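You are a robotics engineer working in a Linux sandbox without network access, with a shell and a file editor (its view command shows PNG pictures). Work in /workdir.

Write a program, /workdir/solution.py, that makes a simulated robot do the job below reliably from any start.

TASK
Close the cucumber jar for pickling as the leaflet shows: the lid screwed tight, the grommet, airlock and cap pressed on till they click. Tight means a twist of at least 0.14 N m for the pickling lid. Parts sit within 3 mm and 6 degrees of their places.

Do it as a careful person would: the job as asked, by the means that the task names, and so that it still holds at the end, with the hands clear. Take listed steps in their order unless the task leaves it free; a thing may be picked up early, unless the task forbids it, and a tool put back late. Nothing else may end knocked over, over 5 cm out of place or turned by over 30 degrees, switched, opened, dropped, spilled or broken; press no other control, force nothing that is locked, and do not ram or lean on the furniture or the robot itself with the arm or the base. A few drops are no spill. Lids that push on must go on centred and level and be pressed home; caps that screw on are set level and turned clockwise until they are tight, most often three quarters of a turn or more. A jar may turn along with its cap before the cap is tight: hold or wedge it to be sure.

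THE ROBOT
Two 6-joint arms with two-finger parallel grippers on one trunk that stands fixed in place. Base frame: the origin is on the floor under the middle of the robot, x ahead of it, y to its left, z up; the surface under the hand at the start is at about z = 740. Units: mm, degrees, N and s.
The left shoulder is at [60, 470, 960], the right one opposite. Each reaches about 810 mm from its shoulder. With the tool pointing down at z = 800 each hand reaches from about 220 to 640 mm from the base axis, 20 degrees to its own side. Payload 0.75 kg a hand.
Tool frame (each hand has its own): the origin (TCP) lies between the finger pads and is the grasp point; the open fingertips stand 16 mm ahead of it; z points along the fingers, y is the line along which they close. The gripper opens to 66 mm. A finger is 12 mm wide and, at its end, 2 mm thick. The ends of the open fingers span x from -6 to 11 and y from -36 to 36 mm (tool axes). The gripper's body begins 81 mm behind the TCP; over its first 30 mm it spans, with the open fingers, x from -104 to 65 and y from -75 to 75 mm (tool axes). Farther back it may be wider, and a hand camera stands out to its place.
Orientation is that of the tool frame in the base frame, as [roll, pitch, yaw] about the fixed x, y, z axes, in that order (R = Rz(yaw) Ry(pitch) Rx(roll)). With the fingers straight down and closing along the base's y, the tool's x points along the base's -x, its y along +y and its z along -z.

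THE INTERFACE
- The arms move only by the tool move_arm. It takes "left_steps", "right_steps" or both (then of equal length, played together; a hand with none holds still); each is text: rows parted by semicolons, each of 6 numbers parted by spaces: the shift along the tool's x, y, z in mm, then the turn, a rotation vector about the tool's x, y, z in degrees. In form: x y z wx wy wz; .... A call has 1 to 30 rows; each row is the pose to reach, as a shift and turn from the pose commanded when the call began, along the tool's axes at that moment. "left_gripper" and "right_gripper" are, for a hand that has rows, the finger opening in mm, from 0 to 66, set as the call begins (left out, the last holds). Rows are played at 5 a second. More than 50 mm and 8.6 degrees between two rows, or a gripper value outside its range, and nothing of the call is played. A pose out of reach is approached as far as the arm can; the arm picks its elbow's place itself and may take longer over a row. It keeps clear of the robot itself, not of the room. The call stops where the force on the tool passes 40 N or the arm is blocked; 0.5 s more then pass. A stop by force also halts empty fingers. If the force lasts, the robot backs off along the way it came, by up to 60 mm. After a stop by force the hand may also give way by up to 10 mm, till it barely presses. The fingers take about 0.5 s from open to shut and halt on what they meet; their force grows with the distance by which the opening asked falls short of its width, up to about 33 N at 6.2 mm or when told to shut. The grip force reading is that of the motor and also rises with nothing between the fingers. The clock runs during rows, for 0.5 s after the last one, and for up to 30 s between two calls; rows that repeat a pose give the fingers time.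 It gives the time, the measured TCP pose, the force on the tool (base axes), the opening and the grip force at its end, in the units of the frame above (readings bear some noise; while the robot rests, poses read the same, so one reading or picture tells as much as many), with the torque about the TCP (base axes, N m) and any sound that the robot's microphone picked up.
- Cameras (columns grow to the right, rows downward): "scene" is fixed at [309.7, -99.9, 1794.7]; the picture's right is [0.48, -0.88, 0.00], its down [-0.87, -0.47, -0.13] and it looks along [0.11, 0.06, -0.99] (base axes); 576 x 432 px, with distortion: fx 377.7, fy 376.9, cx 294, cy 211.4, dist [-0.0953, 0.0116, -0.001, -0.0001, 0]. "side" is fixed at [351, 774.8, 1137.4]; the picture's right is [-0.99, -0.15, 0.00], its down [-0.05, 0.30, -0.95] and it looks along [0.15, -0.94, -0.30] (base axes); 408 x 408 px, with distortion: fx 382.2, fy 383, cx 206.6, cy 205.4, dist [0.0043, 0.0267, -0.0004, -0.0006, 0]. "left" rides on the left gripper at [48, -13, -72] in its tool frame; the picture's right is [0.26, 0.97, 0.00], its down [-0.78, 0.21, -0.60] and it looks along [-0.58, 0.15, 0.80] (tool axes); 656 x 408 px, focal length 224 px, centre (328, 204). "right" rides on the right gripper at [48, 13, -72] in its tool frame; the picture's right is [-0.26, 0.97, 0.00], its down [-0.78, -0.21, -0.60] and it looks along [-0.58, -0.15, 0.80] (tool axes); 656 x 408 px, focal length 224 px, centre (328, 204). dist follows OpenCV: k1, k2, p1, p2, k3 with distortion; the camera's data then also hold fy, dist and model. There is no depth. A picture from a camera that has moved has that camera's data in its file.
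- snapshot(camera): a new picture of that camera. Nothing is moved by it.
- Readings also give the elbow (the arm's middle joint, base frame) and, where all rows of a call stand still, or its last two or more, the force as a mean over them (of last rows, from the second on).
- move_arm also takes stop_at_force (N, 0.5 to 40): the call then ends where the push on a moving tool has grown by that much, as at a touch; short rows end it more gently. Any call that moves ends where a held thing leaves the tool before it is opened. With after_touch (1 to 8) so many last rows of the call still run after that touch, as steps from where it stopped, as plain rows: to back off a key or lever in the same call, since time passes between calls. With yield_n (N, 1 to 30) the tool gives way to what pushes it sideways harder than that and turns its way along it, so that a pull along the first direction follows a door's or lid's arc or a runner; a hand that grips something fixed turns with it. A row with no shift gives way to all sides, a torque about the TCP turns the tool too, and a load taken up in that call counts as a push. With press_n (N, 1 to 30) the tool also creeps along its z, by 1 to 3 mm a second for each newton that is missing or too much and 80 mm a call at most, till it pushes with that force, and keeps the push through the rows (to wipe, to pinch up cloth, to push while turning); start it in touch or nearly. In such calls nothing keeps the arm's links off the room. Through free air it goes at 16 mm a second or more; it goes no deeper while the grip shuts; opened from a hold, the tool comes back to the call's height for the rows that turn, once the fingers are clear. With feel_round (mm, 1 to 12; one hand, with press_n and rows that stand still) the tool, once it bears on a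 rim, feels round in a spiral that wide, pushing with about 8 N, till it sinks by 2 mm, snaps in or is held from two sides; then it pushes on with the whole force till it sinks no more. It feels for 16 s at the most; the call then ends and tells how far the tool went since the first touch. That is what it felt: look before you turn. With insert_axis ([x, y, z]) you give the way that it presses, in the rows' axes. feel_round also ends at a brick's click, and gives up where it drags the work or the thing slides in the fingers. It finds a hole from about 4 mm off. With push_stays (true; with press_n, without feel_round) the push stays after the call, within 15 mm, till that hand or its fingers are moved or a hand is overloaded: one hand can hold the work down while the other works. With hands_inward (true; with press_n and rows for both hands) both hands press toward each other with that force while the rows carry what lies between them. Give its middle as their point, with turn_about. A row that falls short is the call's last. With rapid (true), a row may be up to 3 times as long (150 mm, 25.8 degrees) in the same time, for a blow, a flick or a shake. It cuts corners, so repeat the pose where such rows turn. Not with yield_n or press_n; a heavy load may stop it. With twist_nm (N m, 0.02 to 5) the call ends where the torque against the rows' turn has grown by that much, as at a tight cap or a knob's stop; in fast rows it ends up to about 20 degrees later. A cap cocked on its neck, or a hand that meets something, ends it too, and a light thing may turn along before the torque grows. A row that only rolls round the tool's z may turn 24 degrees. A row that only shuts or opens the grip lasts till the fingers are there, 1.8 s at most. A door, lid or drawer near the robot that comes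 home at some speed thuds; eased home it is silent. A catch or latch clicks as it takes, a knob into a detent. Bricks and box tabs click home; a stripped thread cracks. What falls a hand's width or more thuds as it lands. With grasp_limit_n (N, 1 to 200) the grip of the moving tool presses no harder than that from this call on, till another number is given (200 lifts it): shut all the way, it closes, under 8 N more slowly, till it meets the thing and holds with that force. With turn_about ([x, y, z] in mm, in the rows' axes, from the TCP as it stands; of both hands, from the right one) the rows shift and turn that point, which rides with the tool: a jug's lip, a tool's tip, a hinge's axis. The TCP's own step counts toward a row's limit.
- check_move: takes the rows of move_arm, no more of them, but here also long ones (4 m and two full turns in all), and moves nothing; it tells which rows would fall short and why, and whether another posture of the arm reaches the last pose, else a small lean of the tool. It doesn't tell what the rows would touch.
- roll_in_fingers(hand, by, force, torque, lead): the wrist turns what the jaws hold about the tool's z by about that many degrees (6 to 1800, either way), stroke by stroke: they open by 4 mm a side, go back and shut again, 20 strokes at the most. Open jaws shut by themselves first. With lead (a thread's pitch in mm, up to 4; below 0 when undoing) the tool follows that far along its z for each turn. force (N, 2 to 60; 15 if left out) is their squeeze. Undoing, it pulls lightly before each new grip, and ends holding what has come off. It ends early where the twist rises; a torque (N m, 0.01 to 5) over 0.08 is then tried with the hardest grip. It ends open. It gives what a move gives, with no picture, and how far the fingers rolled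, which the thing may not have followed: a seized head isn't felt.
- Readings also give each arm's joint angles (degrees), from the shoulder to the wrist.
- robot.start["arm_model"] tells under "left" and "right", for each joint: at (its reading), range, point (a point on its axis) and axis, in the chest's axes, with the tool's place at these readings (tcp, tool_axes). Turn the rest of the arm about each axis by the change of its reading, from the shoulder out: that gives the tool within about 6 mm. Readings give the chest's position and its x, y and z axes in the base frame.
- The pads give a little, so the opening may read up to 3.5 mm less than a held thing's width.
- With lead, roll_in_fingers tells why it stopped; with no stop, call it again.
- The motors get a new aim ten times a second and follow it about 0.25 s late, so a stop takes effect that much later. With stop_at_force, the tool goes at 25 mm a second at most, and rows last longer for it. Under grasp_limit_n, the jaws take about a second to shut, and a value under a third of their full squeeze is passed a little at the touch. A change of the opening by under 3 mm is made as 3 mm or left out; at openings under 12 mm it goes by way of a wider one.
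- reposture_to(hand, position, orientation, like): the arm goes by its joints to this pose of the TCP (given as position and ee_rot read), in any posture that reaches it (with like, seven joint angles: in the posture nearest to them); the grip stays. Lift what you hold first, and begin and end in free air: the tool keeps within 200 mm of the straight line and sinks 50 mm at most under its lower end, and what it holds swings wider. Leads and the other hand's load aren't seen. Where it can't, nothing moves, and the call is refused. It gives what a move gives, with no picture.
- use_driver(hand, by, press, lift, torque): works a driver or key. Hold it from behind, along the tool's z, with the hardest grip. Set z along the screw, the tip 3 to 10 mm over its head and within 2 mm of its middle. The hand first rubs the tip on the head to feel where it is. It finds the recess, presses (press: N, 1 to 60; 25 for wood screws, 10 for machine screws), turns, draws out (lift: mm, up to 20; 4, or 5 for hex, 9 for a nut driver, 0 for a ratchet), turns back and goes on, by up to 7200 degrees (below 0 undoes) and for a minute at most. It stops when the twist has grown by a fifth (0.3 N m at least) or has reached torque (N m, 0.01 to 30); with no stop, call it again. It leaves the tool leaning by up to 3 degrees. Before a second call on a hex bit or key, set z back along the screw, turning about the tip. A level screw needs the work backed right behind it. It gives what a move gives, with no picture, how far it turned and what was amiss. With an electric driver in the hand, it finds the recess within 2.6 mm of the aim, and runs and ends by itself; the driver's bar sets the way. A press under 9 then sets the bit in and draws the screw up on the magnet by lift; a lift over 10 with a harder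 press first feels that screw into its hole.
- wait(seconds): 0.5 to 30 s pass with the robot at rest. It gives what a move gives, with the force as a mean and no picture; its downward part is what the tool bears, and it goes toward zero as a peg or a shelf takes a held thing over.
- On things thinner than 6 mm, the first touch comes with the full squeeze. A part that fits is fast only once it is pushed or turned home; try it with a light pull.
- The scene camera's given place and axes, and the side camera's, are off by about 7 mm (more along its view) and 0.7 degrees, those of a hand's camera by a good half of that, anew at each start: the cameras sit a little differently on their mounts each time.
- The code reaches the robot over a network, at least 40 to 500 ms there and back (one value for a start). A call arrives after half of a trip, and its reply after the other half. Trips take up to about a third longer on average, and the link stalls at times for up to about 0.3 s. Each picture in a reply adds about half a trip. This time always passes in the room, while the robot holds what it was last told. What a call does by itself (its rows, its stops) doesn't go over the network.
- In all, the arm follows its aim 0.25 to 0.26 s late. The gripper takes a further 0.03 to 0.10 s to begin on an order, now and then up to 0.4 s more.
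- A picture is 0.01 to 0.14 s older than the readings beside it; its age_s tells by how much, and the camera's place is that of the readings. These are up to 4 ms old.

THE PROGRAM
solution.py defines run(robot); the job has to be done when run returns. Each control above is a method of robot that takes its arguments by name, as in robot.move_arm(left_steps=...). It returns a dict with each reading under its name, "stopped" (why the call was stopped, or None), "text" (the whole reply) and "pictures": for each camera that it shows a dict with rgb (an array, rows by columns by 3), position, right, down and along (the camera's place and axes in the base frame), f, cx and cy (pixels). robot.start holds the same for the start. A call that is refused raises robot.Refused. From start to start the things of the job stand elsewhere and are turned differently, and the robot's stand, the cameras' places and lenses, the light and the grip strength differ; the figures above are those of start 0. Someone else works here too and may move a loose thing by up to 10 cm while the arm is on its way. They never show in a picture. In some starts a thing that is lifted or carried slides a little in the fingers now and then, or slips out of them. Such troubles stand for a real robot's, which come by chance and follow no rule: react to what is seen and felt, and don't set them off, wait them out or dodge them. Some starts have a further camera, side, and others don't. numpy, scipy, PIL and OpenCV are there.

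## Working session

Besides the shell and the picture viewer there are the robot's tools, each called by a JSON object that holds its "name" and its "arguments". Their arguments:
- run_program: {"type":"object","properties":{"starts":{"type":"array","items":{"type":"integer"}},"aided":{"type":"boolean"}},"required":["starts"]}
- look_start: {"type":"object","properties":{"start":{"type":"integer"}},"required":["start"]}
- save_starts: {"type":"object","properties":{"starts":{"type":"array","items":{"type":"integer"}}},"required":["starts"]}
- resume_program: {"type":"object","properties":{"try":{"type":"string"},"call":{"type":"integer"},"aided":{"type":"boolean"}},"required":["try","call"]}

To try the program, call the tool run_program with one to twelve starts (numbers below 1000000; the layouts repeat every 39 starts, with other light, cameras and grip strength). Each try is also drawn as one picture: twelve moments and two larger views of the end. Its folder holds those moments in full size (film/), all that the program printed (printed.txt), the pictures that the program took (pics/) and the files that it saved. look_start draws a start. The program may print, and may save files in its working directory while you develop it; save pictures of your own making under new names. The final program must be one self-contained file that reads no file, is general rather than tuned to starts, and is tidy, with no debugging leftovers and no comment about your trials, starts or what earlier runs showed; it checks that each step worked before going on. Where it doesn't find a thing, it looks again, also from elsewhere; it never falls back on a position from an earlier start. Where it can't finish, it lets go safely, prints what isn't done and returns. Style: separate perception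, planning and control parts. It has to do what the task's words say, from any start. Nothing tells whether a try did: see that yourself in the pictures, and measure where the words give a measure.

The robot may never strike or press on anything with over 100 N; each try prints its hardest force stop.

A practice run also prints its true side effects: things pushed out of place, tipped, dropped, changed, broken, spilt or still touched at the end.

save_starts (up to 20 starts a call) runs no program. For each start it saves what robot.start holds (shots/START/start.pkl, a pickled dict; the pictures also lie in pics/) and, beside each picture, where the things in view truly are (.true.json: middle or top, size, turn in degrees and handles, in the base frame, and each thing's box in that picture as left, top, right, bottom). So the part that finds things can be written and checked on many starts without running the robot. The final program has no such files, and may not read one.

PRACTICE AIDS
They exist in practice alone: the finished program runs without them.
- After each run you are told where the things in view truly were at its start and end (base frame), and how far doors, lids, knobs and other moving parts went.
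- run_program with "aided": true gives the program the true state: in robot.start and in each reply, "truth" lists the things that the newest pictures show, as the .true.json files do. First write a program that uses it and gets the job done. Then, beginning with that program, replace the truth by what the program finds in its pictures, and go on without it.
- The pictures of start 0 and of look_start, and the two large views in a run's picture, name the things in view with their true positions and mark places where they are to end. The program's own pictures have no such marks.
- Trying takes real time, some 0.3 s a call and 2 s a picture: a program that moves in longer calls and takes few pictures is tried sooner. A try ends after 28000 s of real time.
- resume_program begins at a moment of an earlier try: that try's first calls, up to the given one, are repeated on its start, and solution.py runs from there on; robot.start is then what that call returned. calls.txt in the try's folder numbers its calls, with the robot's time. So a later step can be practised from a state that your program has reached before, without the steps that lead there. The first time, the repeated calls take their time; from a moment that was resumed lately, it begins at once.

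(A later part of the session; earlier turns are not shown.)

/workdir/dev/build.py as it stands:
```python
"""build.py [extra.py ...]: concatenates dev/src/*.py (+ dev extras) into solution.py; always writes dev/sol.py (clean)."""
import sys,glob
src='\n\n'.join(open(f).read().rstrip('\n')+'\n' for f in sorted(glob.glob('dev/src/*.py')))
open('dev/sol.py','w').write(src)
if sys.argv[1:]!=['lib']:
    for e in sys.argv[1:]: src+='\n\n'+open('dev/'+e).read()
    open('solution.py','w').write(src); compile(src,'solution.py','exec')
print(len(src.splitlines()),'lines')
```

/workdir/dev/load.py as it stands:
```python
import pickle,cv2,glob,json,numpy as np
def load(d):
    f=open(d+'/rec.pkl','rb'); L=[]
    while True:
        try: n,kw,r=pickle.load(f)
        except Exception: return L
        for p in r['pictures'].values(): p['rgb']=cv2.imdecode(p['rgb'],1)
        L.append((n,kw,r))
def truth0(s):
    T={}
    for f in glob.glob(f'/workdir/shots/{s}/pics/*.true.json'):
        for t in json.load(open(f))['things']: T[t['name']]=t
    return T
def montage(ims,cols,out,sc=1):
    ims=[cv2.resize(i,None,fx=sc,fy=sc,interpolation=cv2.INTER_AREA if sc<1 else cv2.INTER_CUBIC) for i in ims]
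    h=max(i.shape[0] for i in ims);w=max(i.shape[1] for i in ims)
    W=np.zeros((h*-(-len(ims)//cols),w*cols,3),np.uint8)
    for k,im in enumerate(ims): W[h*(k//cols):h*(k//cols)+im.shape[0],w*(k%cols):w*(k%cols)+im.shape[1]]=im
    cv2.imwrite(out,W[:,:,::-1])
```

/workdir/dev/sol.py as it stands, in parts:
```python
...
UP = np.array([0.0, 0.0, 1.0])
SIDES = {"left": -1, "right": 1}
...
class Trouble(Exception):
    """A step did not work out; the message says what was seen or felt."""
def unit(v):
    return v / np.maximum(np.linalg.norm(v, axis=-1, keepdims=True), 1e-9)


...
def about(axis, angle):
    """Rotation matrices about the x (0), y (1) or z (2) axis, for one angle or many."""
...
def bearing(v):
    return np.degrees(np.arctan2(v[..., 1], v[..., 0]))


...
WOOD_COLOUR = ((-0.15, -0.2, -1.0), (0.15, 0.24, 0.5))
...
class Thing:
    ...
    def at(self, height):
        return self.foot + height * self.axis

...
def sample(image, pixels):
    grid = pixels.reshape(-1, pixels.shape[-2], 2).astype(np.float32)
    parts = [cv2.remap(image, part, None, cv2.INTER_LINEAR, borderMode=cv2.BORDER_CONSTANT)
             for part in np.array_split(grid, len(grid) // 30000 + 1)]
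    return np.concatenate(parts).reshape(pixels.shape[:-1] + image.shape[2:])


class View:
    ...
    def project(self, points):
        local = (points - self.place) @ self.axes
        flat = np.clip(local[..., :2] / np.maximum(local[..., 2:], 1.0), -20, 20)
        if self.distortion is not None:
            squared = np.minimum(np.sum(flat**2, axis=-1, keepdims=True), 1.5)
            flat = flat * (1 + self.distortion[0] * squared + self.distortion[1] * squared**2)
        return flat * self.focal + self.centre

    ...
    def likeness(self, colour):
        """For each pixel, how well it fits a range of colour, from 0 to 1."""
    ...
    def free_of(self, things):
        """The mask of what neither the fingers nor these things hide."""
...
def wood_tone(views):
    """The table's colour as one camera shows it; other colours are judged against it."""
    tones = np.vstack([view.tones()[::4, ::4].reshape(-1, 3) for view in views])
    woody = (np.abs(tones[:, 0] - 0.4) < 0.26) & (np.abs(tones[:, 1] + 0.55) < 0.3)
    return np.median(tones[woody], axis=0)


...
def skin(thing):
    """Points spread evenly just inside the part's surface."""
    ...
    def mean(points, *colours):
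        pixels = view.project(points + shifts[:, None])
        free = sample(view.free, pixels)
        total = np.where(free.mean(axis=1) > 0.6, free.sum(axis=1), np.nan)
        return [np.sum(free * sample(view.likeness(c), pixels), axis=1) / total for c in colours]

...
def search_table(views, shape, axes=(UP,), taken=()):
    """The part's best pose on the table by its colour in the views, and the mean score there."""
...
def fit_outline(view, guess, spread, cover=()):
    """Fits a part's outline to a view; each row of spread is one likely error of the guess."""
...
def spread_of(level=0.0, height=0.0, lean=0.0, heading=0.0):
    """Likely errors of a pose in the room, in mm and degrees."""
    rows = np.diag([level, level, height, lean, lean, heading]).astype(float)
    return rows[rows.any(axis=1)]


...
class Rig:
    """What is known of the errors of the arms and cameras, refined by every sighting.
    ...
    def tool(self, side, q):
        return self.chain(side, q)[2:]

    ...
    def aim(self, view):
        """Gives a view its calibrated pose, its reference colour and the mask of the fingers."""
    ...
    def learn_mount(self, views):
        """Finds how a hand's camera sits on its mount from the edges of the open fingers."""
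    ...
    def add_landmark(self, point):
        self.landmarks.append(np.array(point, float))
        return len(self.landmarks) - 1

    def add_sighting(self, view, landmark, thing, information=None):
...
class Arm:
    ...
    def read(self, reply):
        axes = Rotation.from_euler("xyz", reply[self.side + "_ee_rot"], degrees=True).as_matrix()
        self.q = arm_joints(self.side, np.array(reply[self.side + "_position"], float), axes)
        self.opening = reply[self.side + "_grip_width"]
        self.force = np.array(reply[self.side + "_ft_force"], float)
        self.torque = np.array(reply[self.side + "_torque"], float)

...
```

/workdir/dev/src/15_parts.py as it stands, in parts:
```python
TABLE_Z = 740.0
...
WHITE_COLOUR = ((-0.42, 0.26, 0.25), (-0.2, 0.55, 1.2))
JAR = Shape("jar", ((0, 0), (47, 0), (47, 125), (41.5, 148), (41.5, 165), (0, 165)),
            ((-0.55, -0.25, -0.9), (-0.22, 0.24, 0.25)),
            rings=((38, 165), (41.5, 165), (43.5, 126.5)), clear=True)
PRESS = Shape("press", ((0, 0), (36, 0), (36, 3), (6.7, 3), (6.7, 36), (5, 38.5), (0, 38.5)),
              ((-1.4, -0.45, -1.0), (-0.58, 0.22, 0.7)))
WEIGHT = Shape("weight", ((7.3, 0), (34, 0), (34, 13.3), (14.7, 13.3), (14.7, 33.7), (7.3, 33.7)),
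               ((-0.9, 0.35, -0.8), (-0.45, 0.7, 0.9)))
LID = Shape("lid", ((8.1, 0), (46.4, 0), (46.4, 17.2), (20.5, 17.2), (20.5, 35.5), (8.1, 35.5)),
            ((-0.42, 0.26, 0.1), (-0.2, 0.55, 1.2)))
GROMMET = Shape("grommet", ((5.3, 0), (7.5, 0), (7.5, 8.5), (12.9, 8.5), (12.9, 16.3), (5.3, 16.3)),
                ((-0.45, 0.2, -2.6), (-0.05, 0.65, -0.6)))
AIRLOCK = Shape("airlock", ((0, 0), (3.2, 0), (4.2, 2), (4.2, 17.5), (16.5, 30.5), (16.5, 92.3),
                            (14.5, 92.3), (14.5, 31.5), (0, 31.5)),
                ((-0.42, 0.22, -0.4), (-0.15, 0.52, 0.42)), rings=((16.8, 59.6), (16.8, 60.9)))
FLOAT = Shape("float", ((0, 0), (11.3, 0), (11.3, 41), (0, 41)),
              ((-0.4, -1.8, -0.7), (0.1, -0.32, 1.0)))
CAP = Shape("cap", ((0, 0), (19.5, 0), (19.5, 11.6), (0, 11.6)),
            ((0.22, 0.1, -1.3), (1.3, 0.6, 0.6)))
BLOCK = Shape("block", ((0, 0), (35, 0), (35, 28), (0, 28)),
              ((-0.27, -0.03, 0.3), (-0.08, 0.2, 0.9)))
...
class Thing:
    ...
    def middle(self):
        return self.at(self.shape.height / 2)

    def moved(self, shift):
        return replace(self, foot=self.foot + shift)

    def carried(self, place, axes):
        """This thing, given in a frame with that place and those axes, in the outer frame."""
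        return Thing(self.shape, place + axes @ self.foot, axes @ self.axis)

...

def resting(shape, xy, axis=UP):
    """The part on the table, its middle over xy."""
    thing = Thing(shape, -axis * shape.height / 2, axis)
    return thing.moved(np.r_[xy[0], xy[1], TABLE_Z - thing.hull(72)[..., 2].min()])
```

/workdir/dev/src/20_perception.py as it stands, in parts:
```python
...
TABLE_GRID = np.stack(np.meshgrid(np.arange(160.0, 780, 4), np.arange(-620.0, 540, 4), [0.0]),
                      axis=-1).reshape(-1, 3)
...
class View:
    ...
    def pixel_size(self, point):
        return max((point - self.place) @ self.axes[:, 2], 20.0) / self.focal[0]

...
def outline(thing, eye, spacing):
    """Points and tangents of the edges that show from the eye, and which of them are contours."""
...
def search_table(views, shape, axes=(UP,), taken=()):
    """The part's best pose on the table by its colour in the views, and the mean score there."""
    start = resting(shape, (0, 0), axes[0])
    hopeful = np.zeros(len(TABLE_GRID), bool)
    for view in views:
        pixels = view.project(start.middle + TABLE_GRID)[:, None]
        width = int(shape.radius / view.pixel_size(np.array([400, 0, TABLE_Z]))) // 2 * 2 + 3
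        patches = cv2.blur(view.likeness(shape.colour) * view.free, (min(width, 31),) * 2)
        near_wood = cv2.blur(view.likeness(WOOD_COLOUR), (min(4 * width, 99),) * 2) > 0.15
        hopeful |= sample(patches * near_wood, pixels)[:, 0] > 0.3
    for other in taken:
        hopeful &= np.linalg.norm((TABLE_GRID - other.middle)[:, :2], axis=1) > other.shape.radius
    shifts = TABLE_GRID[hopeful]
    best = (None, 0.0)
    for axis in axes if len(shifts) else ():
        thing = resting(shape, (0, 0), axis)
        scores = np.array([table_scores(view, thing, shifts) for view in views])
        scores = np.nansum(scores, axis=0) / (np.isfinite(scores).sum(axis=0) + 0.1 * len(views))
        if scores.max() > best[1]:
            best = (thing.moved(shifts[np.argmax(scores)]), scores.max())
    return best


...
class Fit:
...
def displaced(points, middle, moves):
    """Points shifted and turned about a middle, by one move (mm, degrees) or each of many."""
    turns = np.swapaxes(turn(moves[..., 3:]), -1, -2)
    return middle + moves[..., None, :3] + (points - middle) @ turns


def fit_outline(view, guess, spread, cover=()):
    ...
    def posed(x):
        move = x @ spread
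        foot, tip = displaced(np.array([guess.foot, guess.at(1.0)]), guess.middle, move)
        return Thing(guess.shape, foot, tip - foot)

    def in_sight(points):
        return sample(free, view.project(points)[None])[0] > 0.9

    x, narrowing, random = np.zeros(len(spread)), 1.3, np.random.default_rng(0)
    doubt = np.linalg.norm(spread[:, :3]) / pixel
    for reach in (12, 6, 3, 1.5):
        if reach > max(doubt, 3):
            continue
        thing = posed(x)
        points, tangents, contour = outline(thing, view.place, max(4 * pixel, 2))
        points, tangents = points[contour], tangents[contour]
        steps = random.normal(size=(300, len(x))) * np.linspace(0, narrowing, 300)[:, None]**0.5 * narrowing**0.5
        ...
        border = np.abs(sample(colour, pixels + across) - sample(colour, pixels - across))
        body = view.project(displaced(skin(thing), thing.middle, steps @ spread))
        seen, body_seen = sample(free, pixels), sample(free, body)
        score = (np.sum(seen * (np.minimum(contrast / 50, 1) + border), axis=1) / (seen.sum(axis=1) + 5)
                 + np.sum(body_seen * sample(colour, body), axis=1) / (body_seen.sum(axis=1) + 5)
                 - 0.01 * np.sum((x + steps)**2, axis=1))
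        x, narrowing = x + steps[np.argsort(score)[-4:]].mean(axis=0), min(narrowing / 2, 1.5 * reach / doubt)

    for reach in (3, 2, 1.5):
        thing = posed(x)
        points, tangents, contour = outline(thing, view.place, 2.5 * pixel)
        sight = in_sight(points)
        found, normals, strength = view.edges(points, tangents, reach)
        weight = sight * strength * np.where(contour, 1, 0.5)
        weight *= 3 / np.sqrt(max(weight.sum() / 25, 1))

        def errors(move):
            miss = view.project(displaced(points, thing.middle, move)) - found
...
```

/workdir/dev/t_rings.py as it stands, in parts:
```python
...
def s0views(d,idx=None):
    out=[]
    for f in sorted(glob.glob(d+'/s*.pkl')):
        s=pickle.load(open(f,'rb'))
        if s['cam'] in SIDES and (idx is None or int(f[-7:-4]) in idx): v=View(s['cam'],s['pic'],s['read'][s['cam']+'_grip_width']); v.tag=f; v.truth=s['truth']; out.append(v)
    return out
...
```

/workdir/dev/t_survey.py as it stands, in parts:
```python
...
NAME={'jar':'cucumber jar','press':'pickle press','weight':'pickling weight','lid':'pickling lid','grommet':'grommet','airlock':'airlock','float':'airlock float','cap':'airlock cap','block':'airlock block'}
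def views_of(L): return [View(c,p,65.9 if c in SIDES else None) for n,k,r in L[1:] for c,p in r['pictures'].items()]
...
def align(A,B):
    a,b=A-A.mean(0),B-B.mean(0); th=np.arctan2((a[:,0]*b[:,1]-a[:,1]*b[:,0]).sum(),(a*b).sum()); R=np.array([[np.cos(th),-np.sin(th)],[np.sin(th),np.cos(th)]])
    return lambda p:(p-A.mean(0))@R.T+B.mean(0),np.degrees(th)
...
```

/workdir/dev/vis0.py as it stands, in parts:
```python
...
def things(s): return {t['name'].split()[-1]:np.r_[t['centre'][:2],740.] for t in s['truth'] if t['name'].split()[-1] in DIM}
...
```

View /workdir/v/a.png

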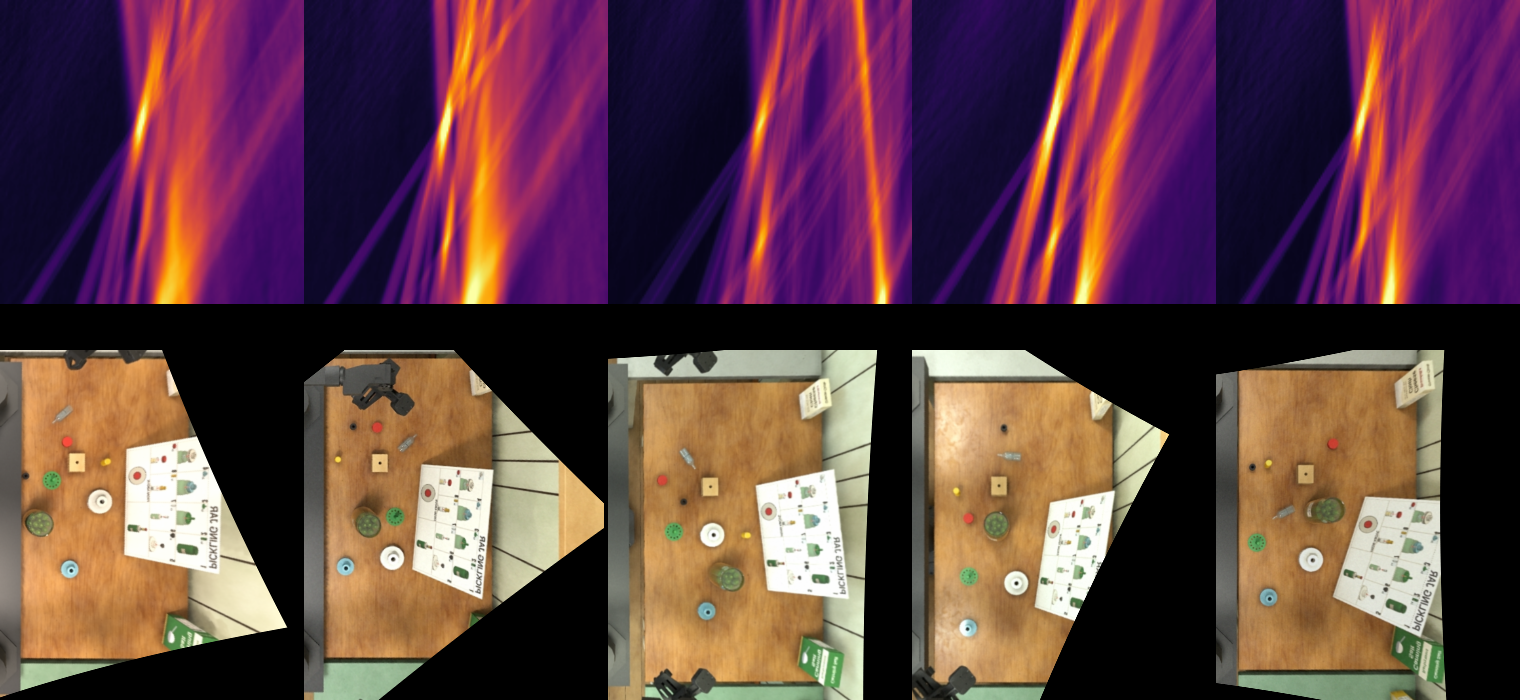

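```bash
cd /workdir
python3 - <<'E'
p='/workdir/dev/src/15_parts.py'; s=open(p).read()
s=s.replace("(41.5, 165), (0, 165)),","(41.5, 165), (38, 165),\n                    (38, 121), (0, 121)),")
s=s.replace('''def resting(shape, xy, axis=UP):''','''def level_axes(count, lean=90.0):
    return list(about(2, np.arange(count) * 360.0 / count) @ about(1, lean)[:, 2])


def resting(shape, xy, axis=UP):''')
open(p,'w').write(s)
E
cat > dev/src/25_world.py <<'E'
@dataclass(frozen=True)
class Leaflet:
    """The leaflet's foot line on the table: its middle and the way that the sheet leans."""
    foot: np.ndarray
    away: np.ndarray
    half_width: float


def find_leaflet(view, things):
    grid = np.stack(np.meshgrid(np.arange(380.0, 900, 4), np.arange(-520.0, 520, 4), [TABLE_Z]),
                    axis=-1)[:, :, 0]
    white = sample(view.likeness(WHITE_COLOUR) * view.free_of(things), view.project(grid)) > 0.3
    white = cv2.morphologyEx(white.astype(np.uint8), cv2.MORPH_OPEN, np.ones((3, 3)))
    white = cv2.morphologyEx(white, cv2.MORPH_CLOSE, np.ones((5, 5)))
    count, labels, stats, _ = cv2.connectedComponentsWithStats(white)
    if count < 2 or stats[1:, cv2.CC_STAT_AREA].max() < 400:
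        return None
    cells = grid[labels == 1 + np.argmax(stats[1:, cv2.CC_STAT_AREA])]

    def front(away):
        return cells[cells @ away < np.percentile(cells @ away, 0.3) + 20]

    away = max(about(2, np.arange(-40.0, 41))[:, :, 0], key=lambda way: len(front(way)))
    across = np.cross(UP, away)
    low, high = np.percentile(front(away) @ across, [0, 100])
    foot = away * np.min(front(away) @ away) + across * (low + high) / 2 + TABLE_Z * UP
    return Leaflet(foot, away, max((high - low) / 2, 210.0))


class World:
    """Where the things are: those on the table, and the stack of parts in and on the jar."""

    GUIDES = (PRESS, WEIGHT, LID, FLOAT, CAP)

    def __init__(self):
        self.rig = Rig()
        self.things, self.marks, self.stack, self.leaflet = {}, {}, [JAR], None

    def others(self, *shapes):
        return [thing for shape, thing in self.things.items() if shape not in shapes]

    def put(self, thing):
        """Records a new pose; earlier sightings of the part no longer tell where it is."""
        self.things[thing.shape] = thing
        self.marks.pop(thing.shape, None)

    def remove(self, shape):
        self.things.pop(shape, None)
        self.marks.pop(shape, None)

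    def calibrate(self, views):
        """Learns the rig's errors from the fingers and from the parts of the plainest colours."""
        rig = self.rig
        for camera in rig.values:
            own = [view for view in views if view.camera == camera]
            rig.wood[camera] = wood_tone(own)
            if camera in SIDES:
                rig.learn_mount(own)
        for view in views:
            rig.aim(view)
        for shape in self.GUIDES:
            found = [(view, *search_table([view], shape)) for view in views]
            found = [each for each in found if each[2] > 0.45]
            if len(found) < 2:
                continue
            middles = np.array([thing.middle for _, thing, _ in found])
            votes = np.exp(-(np.linalg.norm(middles - middles[:, None], axis=2) / 80)**2)
            votes = max(votes * [score**2 for _, _, score in found], key=np.sum)
            self.things[shape] = resting(shape, votes @ middles / votes.sum())
            self.marks[shape] = rig.add_landmark(self.things[shape].middle)
            for (view, thing, _), vote in zip(found, votes):
                if vote > 0.05:
                    rig.add_sighting(view, self.marks[shape], thing)
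        if len(self.marks) < 3:
            raise Trouble("too few parts are in sight to calibrate the cameras")
        self.adjust(views, (20, 8, 3))
        for doubt in (4.0, 1.5):
            rig.sightings = []
            for view in views:
                self.sight(view, self.marks, doubt)
            self.adjust(views)

    def adjust(self, views, scales=(2.5,)):
        self.rig.adjust(scales)
        for shape, mark in self.marks.items():
            thing = self.things[shape]
            self.things[shape] = thing.moved(self.rig.landmarks[mark] - thing.middle)
        for view in views:
            self.rig.aim(view)

    def cover(self, view, thing, held=None):
        """The things that may hide part of this one in a view."""
        def nearer(other):
            if thing.shape in self.stack and other.shape in self.stack:
                return self.stack.index(other.shape) > self.stack.index(thing.shape)
            return (np.linalg.norm((other.middle - view.place)[:2])
                    < np.linalg.norm((thing.middle - view.place)[:2]))

        cover = [other for other in self.others(thing.shape) if nearer(other)]
        return cover + ([held.carried(*self.rig.tool(view.camera, view.q))] if held else [])

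    def fit(self, view, thing, spread, held=None):
        """The part's outline fitted in a view, or None if it is out of sight there."""
        cover = self.cover(view, thing, held)
        if np.mean(sample(view.free_of(cover), view.project(skin(thing))[None])) < 0.25:
            return None
        return fit_outline(view, thing, spread, cover)

    def sight(self, view, shapes, doubt, held=None):
        """Adds what a view shows of the landmarks to the calibration."""
        for shape in shapes:
            fit = self.fit(view, self.things[shape], spread_of(doubt, doubt), held)
            if fit and fit.good:
                self.rig.add_sighting(view, self.marks[shape], fit.thing, fit.information)

    def search(self, shape, views, axes):
        """Looks for a part anywhere on the table and records it; tells whether it was found."""
        thing, score = search_table(views, shape, axes, self.others(shape))
        if score < 0.3:
            return False
        if shape is not BLOCK:
            lying = abs(thing.axis[2]) < 0.95
            guesses = [thing]
            if lying and abs(thing.axis[2]) < 0.05:
                guesses.append(resting(shape, thing.middle, -thing.axis))
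            spread = spread_of(4, 0.5, 0, 8 * lying)
            fits = max(([fit for view in views for fit in [self.fit(view, guess, spread)] if fit]
                        for guess in guesses), key=lambda fits: sum(fit.support**2 for fit in fits))
            fits = [fit.thing for fit in fits if fit.good]
            if not fits:
                return False
            thing = resting(shape, np.median([fit.middle for fit in fits], axis=0),
                            unit(np.median([fit.axis for fit in fits], axis=0)))
        self.put(thing)
        return True
E
cat > dev/t_world.py <<'E'
from t_survey import *
def build(V):
    w=World(); w.calibrate(V)
    for sh in (JAR,BLOCK,GROMMET,AIRLOCK):
        if not w.search(sh,V,level_axes(24)[:12] if sh is AIRLOCK else [UP]): print('missing',sh.name)
    w.leaflet=find_leaflet(V[-1],w.others()); return w
if __name__=='__main__':
  for s in sys.argv[1:]:
    V=views_of(load('runs/011_start'+s)); T=truth0(s); t0=time.time(); w=build(V); t1=time.time()
    A=np.array([w.things[sh].middle[:2] for sh in w.marks]); B=np.array([T[NAME[sh.name]]['centre'][:2] for sh in w.marks]); f,th=align(A,B)
    print(s,'%.1fs'%(t1-t0),*[(sh.name,f(t.middle[:2])-T[NAME[sh.name]]['centre'][:2]) for sh,t in w.things.items() if sh not in w.marks],'yaw %.1f'%((bearing(w.things[AIRLOCK].axis)+th-T['airlock']['yaw'])%360),w.leaflet.foot,bearing(w.leaflet.away),w.leaflet.half_width)
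    J=[w.fit(v,w.things[JAR],spread_of(3,.5)) for v in V]
    print('   jar',*['%.2f/%.2f/%.2f %s'%(j.support,j.visible,j.colour,(j.thing.foot-w.things[JAR].foot)[:2]) for j in J if j])
    w.rig.sightings=[]; pickle.dump(w,open(f'/tmp/w{s}.pkl','wb'))
E
python3 dev/build.py lib; python3 dev/t_world.py 1 2 3 5 7 12 16 21
```

```text
891 lines
1 12.6s ('jar', array([1.3, 0.5])) ('block', array([1.3, 3. ])) ('grommet', array([0.3, 0.5])) ('airlock', array([ 16.6, -22.5])) yaw 270.2 [ 603.  -161.5  740. ] -2.0 214.2186319491115
   jar 0.70/1.00/0.67 [ 0.3 -0.1] 0.85/1.00/0.97 [0.  0.5] 0.73/1.00/0.89 [-0.1  0.2] 0.71/1.00/0.79 [-0.   1.5] 0.67/0.55/0.91 [ 0.  -0.1] 0.71/1.00/0.77 [0.4 0.6] 0.63/0.65/0.85 [-3.6 -0. ] 0.70/1.00/0.77 [ 0.8 -0.5]
2 11.2s ('jar', array([ 0.5, -0. ])) ('block', array([ 1.7, -2.7])) ('grommet', array([0.1, 0.2])) ('airlock', array([-0.6,  0. ])) yaw 89.6 [647.8 -98.  740. ] 8.0 214.66871600585512
   jar 0.65/0.51/0.84 [-0.3  0.3] 0.66/0.14/0.99 [-0.6 -3.2] 0.62/0.91/0.80 [ 0.  -0.1] 0.80/1.00/0.90 [0.  2.7] 0.60/1.00/0.84 [ 1.9 -0.1] 0.69/1.00/0.86 [ 0.6 -0.9] 0.54/1.00/0.83 [ 0.2 -0.9] 0.67/0.68/0.82 [-1.5 -1.1] 0.68/1.00/0.79 [ 0.3 -0.2]
3 11.6s ('jar', array([ 0.2, -0.2])) ('block', array([1.9, 6.8])) ('grommet', array([ 1.3, -0.3])) ('airlock', array([1.1, 0.2])) yaw 89.7 [617.6 114.8 740. ] 9.0 216.68407669872732
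   jar 0.70/0.16/0.82 [ -0.4 -11.9] 0.49/1.00/0.77 [0.7 2.1] 0.78/1.00/0.81 [1.1 1.9] 0.64/1.00/0.64 [0.8 1.4] 0.60/1.00/0.76 [0.4 0.3] 0.71/1.00/0.77 [-0. -0.]
5 10.5s ('jar', array([ 0.6, -0.2])) ('block', array([ 2.1, -2.8])) ('grommet', array([-0.3, -0.7])) ('airlock', array([-1.3,  0.1])) yaw 89.4 [547.9 -33.4 740. ] 5.0 213.28501382139385
   jar 0.64/0.47/0.72 [ 0.5 -0.9] 0.68/0.47/0.72 [-0.6 -0.5] 0.79/1.00/0.78 [-0.2 -0. ] 0.62/1.00/0.61 [-1.  -0.2] 0.68/0.99/0.85 [0.1 1.4] 0.74/0.67/0.89 [-2.   1.1] 0.68/0.69/0.87 [ 0.3 -0.1] 0.52/0.74/0.80 [-1.  -0.3] 0.67/1.00/0.75 [ 0.3 -0.1]
7 10.4s ('jar', array([0.3, 0.9])) ('block', array([11.7, -0.5])) ('grommet', array([ 0. , -0.2])) ('airlock', array([ 24.3, -11.5])) yaw 270.7 [628.5  84.3 740. ] 18.0 212.50853792036753
   jar 0.54/0.40/0.94 [1.  0.4] 0.75/0.71/0.73 [ 0.  -0.9] 0.74/1.00/0.79 [-0.5  1.7] 0.71/1.00/0.81 [ 1.  -0.3] 0.60/1.00/0.76 [-1.3  0.5] 0.73/1.00/0.76 [-0.1 -1.1] 0.77/0.41/0.69 [-1.  -2.3] 0.66/1.00/0.82 [ 0.1 -0.1]
12 10.0s ('jar', array([-0. ,  0.3])) ('block', array([2.1, 0.8])) ('grommet', array([-0.5, -0.2])) ('airlock', array([-19.4, -19.8])) yaw 271.1 [641.3 -43.4 740. ] -2.0 216.21741360314968
   jar 0.45/0.43/0.85 [ 2.  -2.7] 0.61/0.76/0.66 [0.9 0. ] 0.52/1.00/0.84 [-1.6  1.4] 0.74/0.68/0.77 [-0.6  0.4] 0.53/1.00/0.80 [-2.3 -0.2] 0.61/1.00/0.75 [0.6 0. ] 0.69/1.00/0.82 [ 0.1 -1.6]
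16 9.5s ('jar', array([-0.4,  0.6])) ('block', array([1.7, 3.5])) ('grommet', array([-0.6, -0.6])) ('airlock', array([ 17.2, -18.3])) yaw 262.9 [598.1 -94.2 740. ] 1.0 214.14193082784055
   jar 0.84/0.64/0.80 [-0.  0.] 0.74/0.74/0.68 [-0.9 -1.2] 0.80/0.44/0.66 [-0.  -0.1] 0.70/0.28/0.78 [-0.7 -1.4] 0.81/0.15/0.88 [-2.4 -3.3] 0.62/1.00/0.91 [2.6 0.1]
21 11.7s ('jar', array([ 0.8, -0.3])) ('block', array([2.8, 8.3])) ('grommet', array([0.4, 0.3])) ('airlock', array([-14.4, -22.9])) yaw 271.3 [710.3  50.1 740. ] -6.000000000000001 213.13826800996233
   jar 0.64/1.00/0.84 [-0.5 -0.3] 0.79/0.59/0.71 [-1.7  0.4] 0.71/0.53/0.64 [-0.1  1.7] 0.60/1.00/0.83 [ 1.5 -0.2] 0.69/1.00/0.90 [-0.8 -3.8] 0.49/0.51/0.88 [-0.7  4.4] 0.77/0.55/0.86 [1.  1.3] 0.68/1.00/0.83 [-0.1 -0.3] 0.76/1.00/0.76 [-1.1  0.8]
```

```bash
cd /workdir; python3 - <<'E'
p='/workdir/dev/src/20_perception.py'; s=open(p).read()
a=s.index("    hopeful = np.zeros(len(TABLE_GRID), bool)"); b=s.index("    for other in taken:")
s=s[:a]+'''    votes, voters = np.zeros((2, len(TABLE_GRID)))
    for view in views:
        pixels = view.project(start.middle + TABLE_GRID)[:, None]
        width = int(shape.radius / view.pixel_size(np.array([400, 0, TABLE_Z]))) // 2 * 2 + 3
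        patches = cv2.blur(view.likeness(shape.colour), (min(width, 31),) * 2)
        near_wood = cv2.blur(view.likeness(WOOD_COLOUR), (min(4 * width, 99),) * 2) > 0.15
        votes += sample(patches * near_wood * view.free, pixels)[:, 0]
        voters += sample(view.free, pixels)[:, 0]
    hopeful = votes > 0.25 * voters + 0.03 * len(views)
'''+s[b:]
a=s.index("    x, narrowing, random ="); b=s.index("    for reach in (3, 2, 1.5):")
s=s[:a]+'''    def merits(thing, moves, reach):
        points, tangents, contour = outline(thing, view.place, max(3 * pixel, 2))
        points, tangents = points[contour], tangents[contour]
        across = unit(view.project(points + tangents) - view.project(points))[:, ::-1] * [reach, -reach]
        pixels = view.project(displaced(points, thing.middle, moves))
        contrast = np.linalg.norm(sample(view.image, pixels + across) - sample(view.image, pixels - across), axis=-1)
        merit = np.minimum(contrast / (10 + 8 * reach), 1)
        if not guess.shape.clear:
            merit += np.abs(sample(colour, pixels + across) - sample(colour, pixels - across))
        body = view.project(displaced(skin(thing), thing.middle, moves))
        seen, body_seen = sample(free, pixels), sample(free, body)
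        return (np.sum(seen * merit, axis=1) / (seen.sum(axis=1) + 5)
                + min(reach / 3, 1) * np.sum(body_seen * sample(colour, body), axis=1) / (body_seen.sum(axis=1) + 5))

    x, random = np.zeros(len(spread)), np.random.default_rng(0)
    doubt = np.linalg.norm(spread[:, :3], axis=1).max() / pixel
    breadth = 1.5
    for reach in [r for r in (12, 6, 3, 1.5) if r < 0.7 * doubt] + [0.8, 0.8]:
        steps = random.normal(size=(300, len(x))) * np.linspace(0, 1, 300)[:, None]**0.5 * breadth
        merit = merits(posed(x), steps @ spread, reach) - 0.005 * np.sum((x + steps)**2, axis=1)
        x, breadth = x + steps[np.argsort(merit)[-3:]].mean(axis=0), min(0.6 * breadth, 2 * reach / doubt)

'''+s[b:]
s=s.replace("    for reach in (3, 2, 1.5):\n        thing = posed(x)","    for reach in (1, 1) if guess.shape.clear else (2.5, 1.5, 1.5):\n        thing = posed(x)")
open(p,'w').write(s)
p='/workdir/dev/src/25_world.py'; s=open(p).read()
s=s.replace("guesses.append(resting(shape, thing.middle, -thing.axis))","guesses.append(resting(shape, 2 * skin(thing).mean(axis=0) - thing.middle, -thing.axis))")
open(p,'w').write(s)
E
python3 dev/build.py lib; python3 dev/t_world.py 1 2 3 5 7 12 16 21 | sed 's/array//g'; cat > dev/t_jar.py <<'E'
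from t_rings import *
rig,P,th=pickle.load(open('dev/rig0.pkl','rb'))
V=[rig.aim(v) for v in s0views('runs/005_start0',[14,15])+s0views('runs/008_start0',[20,21,22])+s0views('runs/006_start0') if np.isfinite(v.q).all()]
jar=resting(JAR,P['jar']+[0,-.7]); V=[v for v in V if v.pixel_size(jar.at(150))<1.15 and sample(v.free,v.project(jar.at(130))[None,None])[0,0]>.5]
for v in V:
    F=[fit_outline(v,jar.moved(d),spread_of(3,.5)) for d in ([0,0,0],[3,0,0],[-2,3,0],[-3,-4,0])]
    print('%.2f %.2f/%.2f'%(v.pixel_size(jar.at(150)),F[0].support,F[0].visible),*[f.thing.foot-jar.foot for f in F])
E
python3 dev/t_jar.py
```

```text
895 lines
1 5.1s ('jar', ([1.4, 0.7])) ('block', ([1.3, 3. ])) ('grommet', ([0.3, 0.5])) ('airlock', ([-0.4, -1. ])) yaw 90.9 [ 603.  -161.5  740. ] -2.0 214.2186319491115
   jar 0.72/1.00/0.67 [ 0.2 -0.3] 0.88/1.00/0.96 [-0.2  0.2] 0.77/1.00/0.89 [-0.1  0.1] 0.72/1.00/0.79 [0.  1.3] 0.71/0.54/0.92 [-0.3 -0.3] 0.73/1.00/0.77 [0.3 0.4] 0.68/0.67/0.80 [-0.8  0.1] 0.73/1.00/0.77 [ 0.8 -0.7]
2 5.0s ('jar', ([ 0.9, -0.4])) ('block', ([ 5.5, -2.8])) ('grommet', ([0.2, 0.4])) ('airlock', ([-0.3,  0. ])) yaw 89.6 [648.1 -98.5 740. ] 9.0 215.02156894761748
   jar 0.66/0.51/0.84 [-1.1  0.8] 0.85/0.17/0.91 [ 0.4 -0.7] 0.59/0.90/0.79 [-0.4 -0.1] 0.83/1.00/0.90 [-0.3  2.8] 0.60/1.00/0.84 [ 1.2 -0.3] 0.77/1.00/0.86 [0.3 0.1] 0.53/1.00/0.83 [ 0.9 -0.3] 0.64/0.66/0.83 [-3.1  0.1] 0.72/1.00/0.80 [ 0.4 -0. ]
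3 5.4s ('jar', ([0.9, 0.3])) ('block', ([1.9, 6.7])) ('grommet', ([ 1. , -0.3])) ('airlock', ([2. , 0.5])) yaw 89.3 [617.6 114.8 740. ] 9.0 216.68407669872732
   jar 0.79/0.25/0.53 [-0.5 -0. ] 0.51/1.00/0.74 [-1.6  1.8] 0.85/1.00/0.82 [0.6 1.1] 0.66/1.00/0.64 [0.2 0.8] 0.70/1.00/0.77 [-0.8 -0. ] 0.79/1.00/0.77 [-0.2 -0.6]
5 4.5s ('jar', ([ 0.2, -0.4])) ('block', ([ 2.1, -2.7])) ('grommet', ([-0.3, -0.7])) ('airlock', ([-1.2, -0. ])) yaw 90.1 [548.2 -33.4 740. ] 5.0 213.28501382139385
   jar 0.64/0.46/0.72 [ 1.  -0.5] 0.70/0.47/0.72 [-0.2 -0.3] 0.82/1.00/0.78 [0.2 0.3] 0.63/1.00/0.60 [-0.6 -0.3] 0.67/0.99/0.85 [0.4 1.4] 0.66/0.69/0.89 [-0.1  1.5] 0.73/0.69/0.87 [0.7 0.2] 0.53/0.74/0.80 [-0.5 -0.3] 0.68/1.00/0.74 [-0.4 -0.7]
7 4.8s ('jar', ([0.2, 0.9])) ('block', ([11.7, -0.6])) ('grommet', ([ 0. , -0.2])) ('airlock', ([0.4, 0.3])) yaw 90.7 [628.5  84.3 740. ] 18.0 212.50853792036753
   jar 0.71/0.40/0.95 [-0.3  0.3] 0.81/0.71/0.73 [ 0.2 -1.1] 0.76/1.00/0.80 [0.1 1. ] 0.76/1.00/0.81 [ 0.7 -0.3] 0.66/1.00/0.75 [-0.9  0.4] 0.81/1.00/0.77 [-0.2 -0.8] 0.75/0.41/0.67 [-0.6 -2.9] 0.69/1.00/0.82 [ 0.3 -0.3]
12 4.5s ('jar', ([0.2, 0. ])) ('block', ([2.1, 1.2])) ('grommet', ([-0.5, -0.1])) ('airlock', ([-0.6, -0.3])) yaw 90.0 [641.4 -45.5 740. ] -2.0 214.2884309425165
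   jar 0.66/0.44/0.79 [-0.5 -0.3] 0.64/0.76/0.66 [0.5 0.4] 0.62/1.00/0.82 [-0.4  2.2] 0.70/0.70/0.74 [0.1 0.2] 0.55/1.00/0.80 [-2.8  0.1] 0.62/1.00/0.75 [ 0.4 -0. ] 0.69/1.00/0.81 [-0.1 -0.9]
16 4.5s ('jar', ([-0.4,  0.6])) ('block', ([1.8, 3.6])) ('grommet', ([-0.6, -0.6])) ('airlock', ([-0.4, -1.6])) yaw 88.1 [598.1 -94.2 740. ] 1.0 214.14193082784055
   jar 0.86/0.64/0.80 [-0.1  0. ] 0.76/0.74/0.68 [-0.9 -1.3] 0.80/0.44/0.66 [ 0.  -0.1] 0.67/0.29/0.78 [-0.6 -0.9] 0.74/0.16/0.86 [-1.7 -2.9] 0.72/1.00/0.88 [ 0.1 -1.2]
21 5.9s ('jar', ([-0. , -0.1])) ('block', ([2.9, 8.6])) ('grommet', ([0.3, 0.4])) ('airlock', ([-0.7,  0.7])) yaw 89.9 [710.3  49.7 740. ] -6.000000000000001 213.55638186303295
   jar 0.67/1.00/0.83 [-0.7 -0.3] 0.82/0.59/0.71 [-0.5 -0.1] 0.72/0.53/0.64 [0.5 1.5] 0.69/1.00/0.82 [-0.2 -0.4] 0.68/1.00/0.90 [-0.3 -1.8] 0.74/0.53/0.80 [-0.9  0.4] 0.68/0.56/0.87 [0.4 0.4] 0.70/1.00/0.83 [ 0.4 -0.4] 0.77/1.00/0.77 [0.3 0.6]
0.81 0.81/1.00 [ 0.  -0.1 -0.1] [ 0.  -0.1 -0.1] [ 0.  -0.1 -0.1] [ 0.  -0.1 -0.1]
0.58 0.88/0.95 [-0.1 -0.1 -0.1] [-0.1 -0.1 -0.1] [-0.1 -0.1 -0.1] [-0.1 -0.1 -0.1]
0.70 0.78/0.89 [0.5 0.2 0.1] [0.5 0.3 0.1] [0.4 0.2 0.1] [0.4 0.1 0.2]
0.73 0.50/0.86 [-0.3 -2.   0.5] [-0.1 -1.9  0.5] [-0.4 -2.   0.5] [-0.9 -2.1  0.5]
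0.78 0.47/0.90 [-2.1  0.7 -0.1] [ 1.7  1.5 -0.2] [-2.3  0.7  0. ] [-2.9  0.4 -0.4]
0.95 0.86/0.81 [ 0.1 -0.2 -0.2] [ 0.1 -0.2 -0.2] [ 0.1 -0.2 -0.1] [ 0.1 -0.2 -0.2]
0.86 0.84/1.00 [ 0.   0.1 -0.1] [ 0.   0.2 -0.2] [ 0.   0.2 -0.1] [ 0.   0.1 -0.2]
0.76 0.77/0.47 [-0.  -0.4 -0.2] [ 0.  -0.4 -0.2] [-0.1 -0.3 -0.1] [-0.  -0.4 -0.2]
1.00 0.81/0.94 [ 0.3 -0.  -0.3] [ 0.4 -0.1 -0.3] [ 0.2  0.  -0.2] [ 0.3 -0.  -0.2]
0.88 0.76/1.00 [ 0.1  0.1 -0.1] [ 0.1  0.1 -0.1] [ 0.1  0.1 -0. ] [ 0.1  0.  -0.1]
0.85 0.82/1.00 [-0.1  0.2 -0.2] [-0.1  0.1 -0.2] [-0.1  0.2 -0.2] [-0.1  0.1 -0.2]
0.88 0.85/0.97 [-0.1  0.2 -0.4] [-0.1  0.2 -0.4] [-0.2  0.2 -0.4] [-0.1  0.2 -0.4]
0.75 0.81/1.00 [ 0.2 -0.1 -0.2] [ 0.2 -0.1 -0.2] [ 0.2 -0.1 -0.2] [ 0.1 -0.1 -0.2]
0.57 0.89/0.57 [-0.1 -0.   0.1] [-0.  0.  0.] [-0.1 -0.   0. ] [-0.1 -0.   0.1]
0.65 0.83/0.55 [-0.2 -0.1  0.1] [-0.1 -0.1  0. ] [-0.2 -0.1  0.1] [-0.2 -0.2  0.2]
0.69 0.83/0.81 [ 0.4 -0.2 -0.4] [ 0.4 -0.2 -0.4] [ 0.4 -0.1 -0.3] [ 0.4 -0.2 -0.4]
0.71 0.90/0.70 [ 0.2 -0.2 -0.2] [ 0.3 -0.2 -0.2] [ 0.3 -0.2 -0.2] [ 0.2 -0.2 -0.2]
0.72 0.86/0.79 [-0.  -0.1 -0.3] [-0.  -0.1 -0.3] [-0.  -0.1 -0.3] [ 0.  -0.1 -0.3]
0.69 0.82/0.72 [-0.1 -0.4 -0.2] [-0.1 -0.5 -0.2] [-0.1 -0.4 -0.2] [-0.1 -0.5 -0.2]
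```

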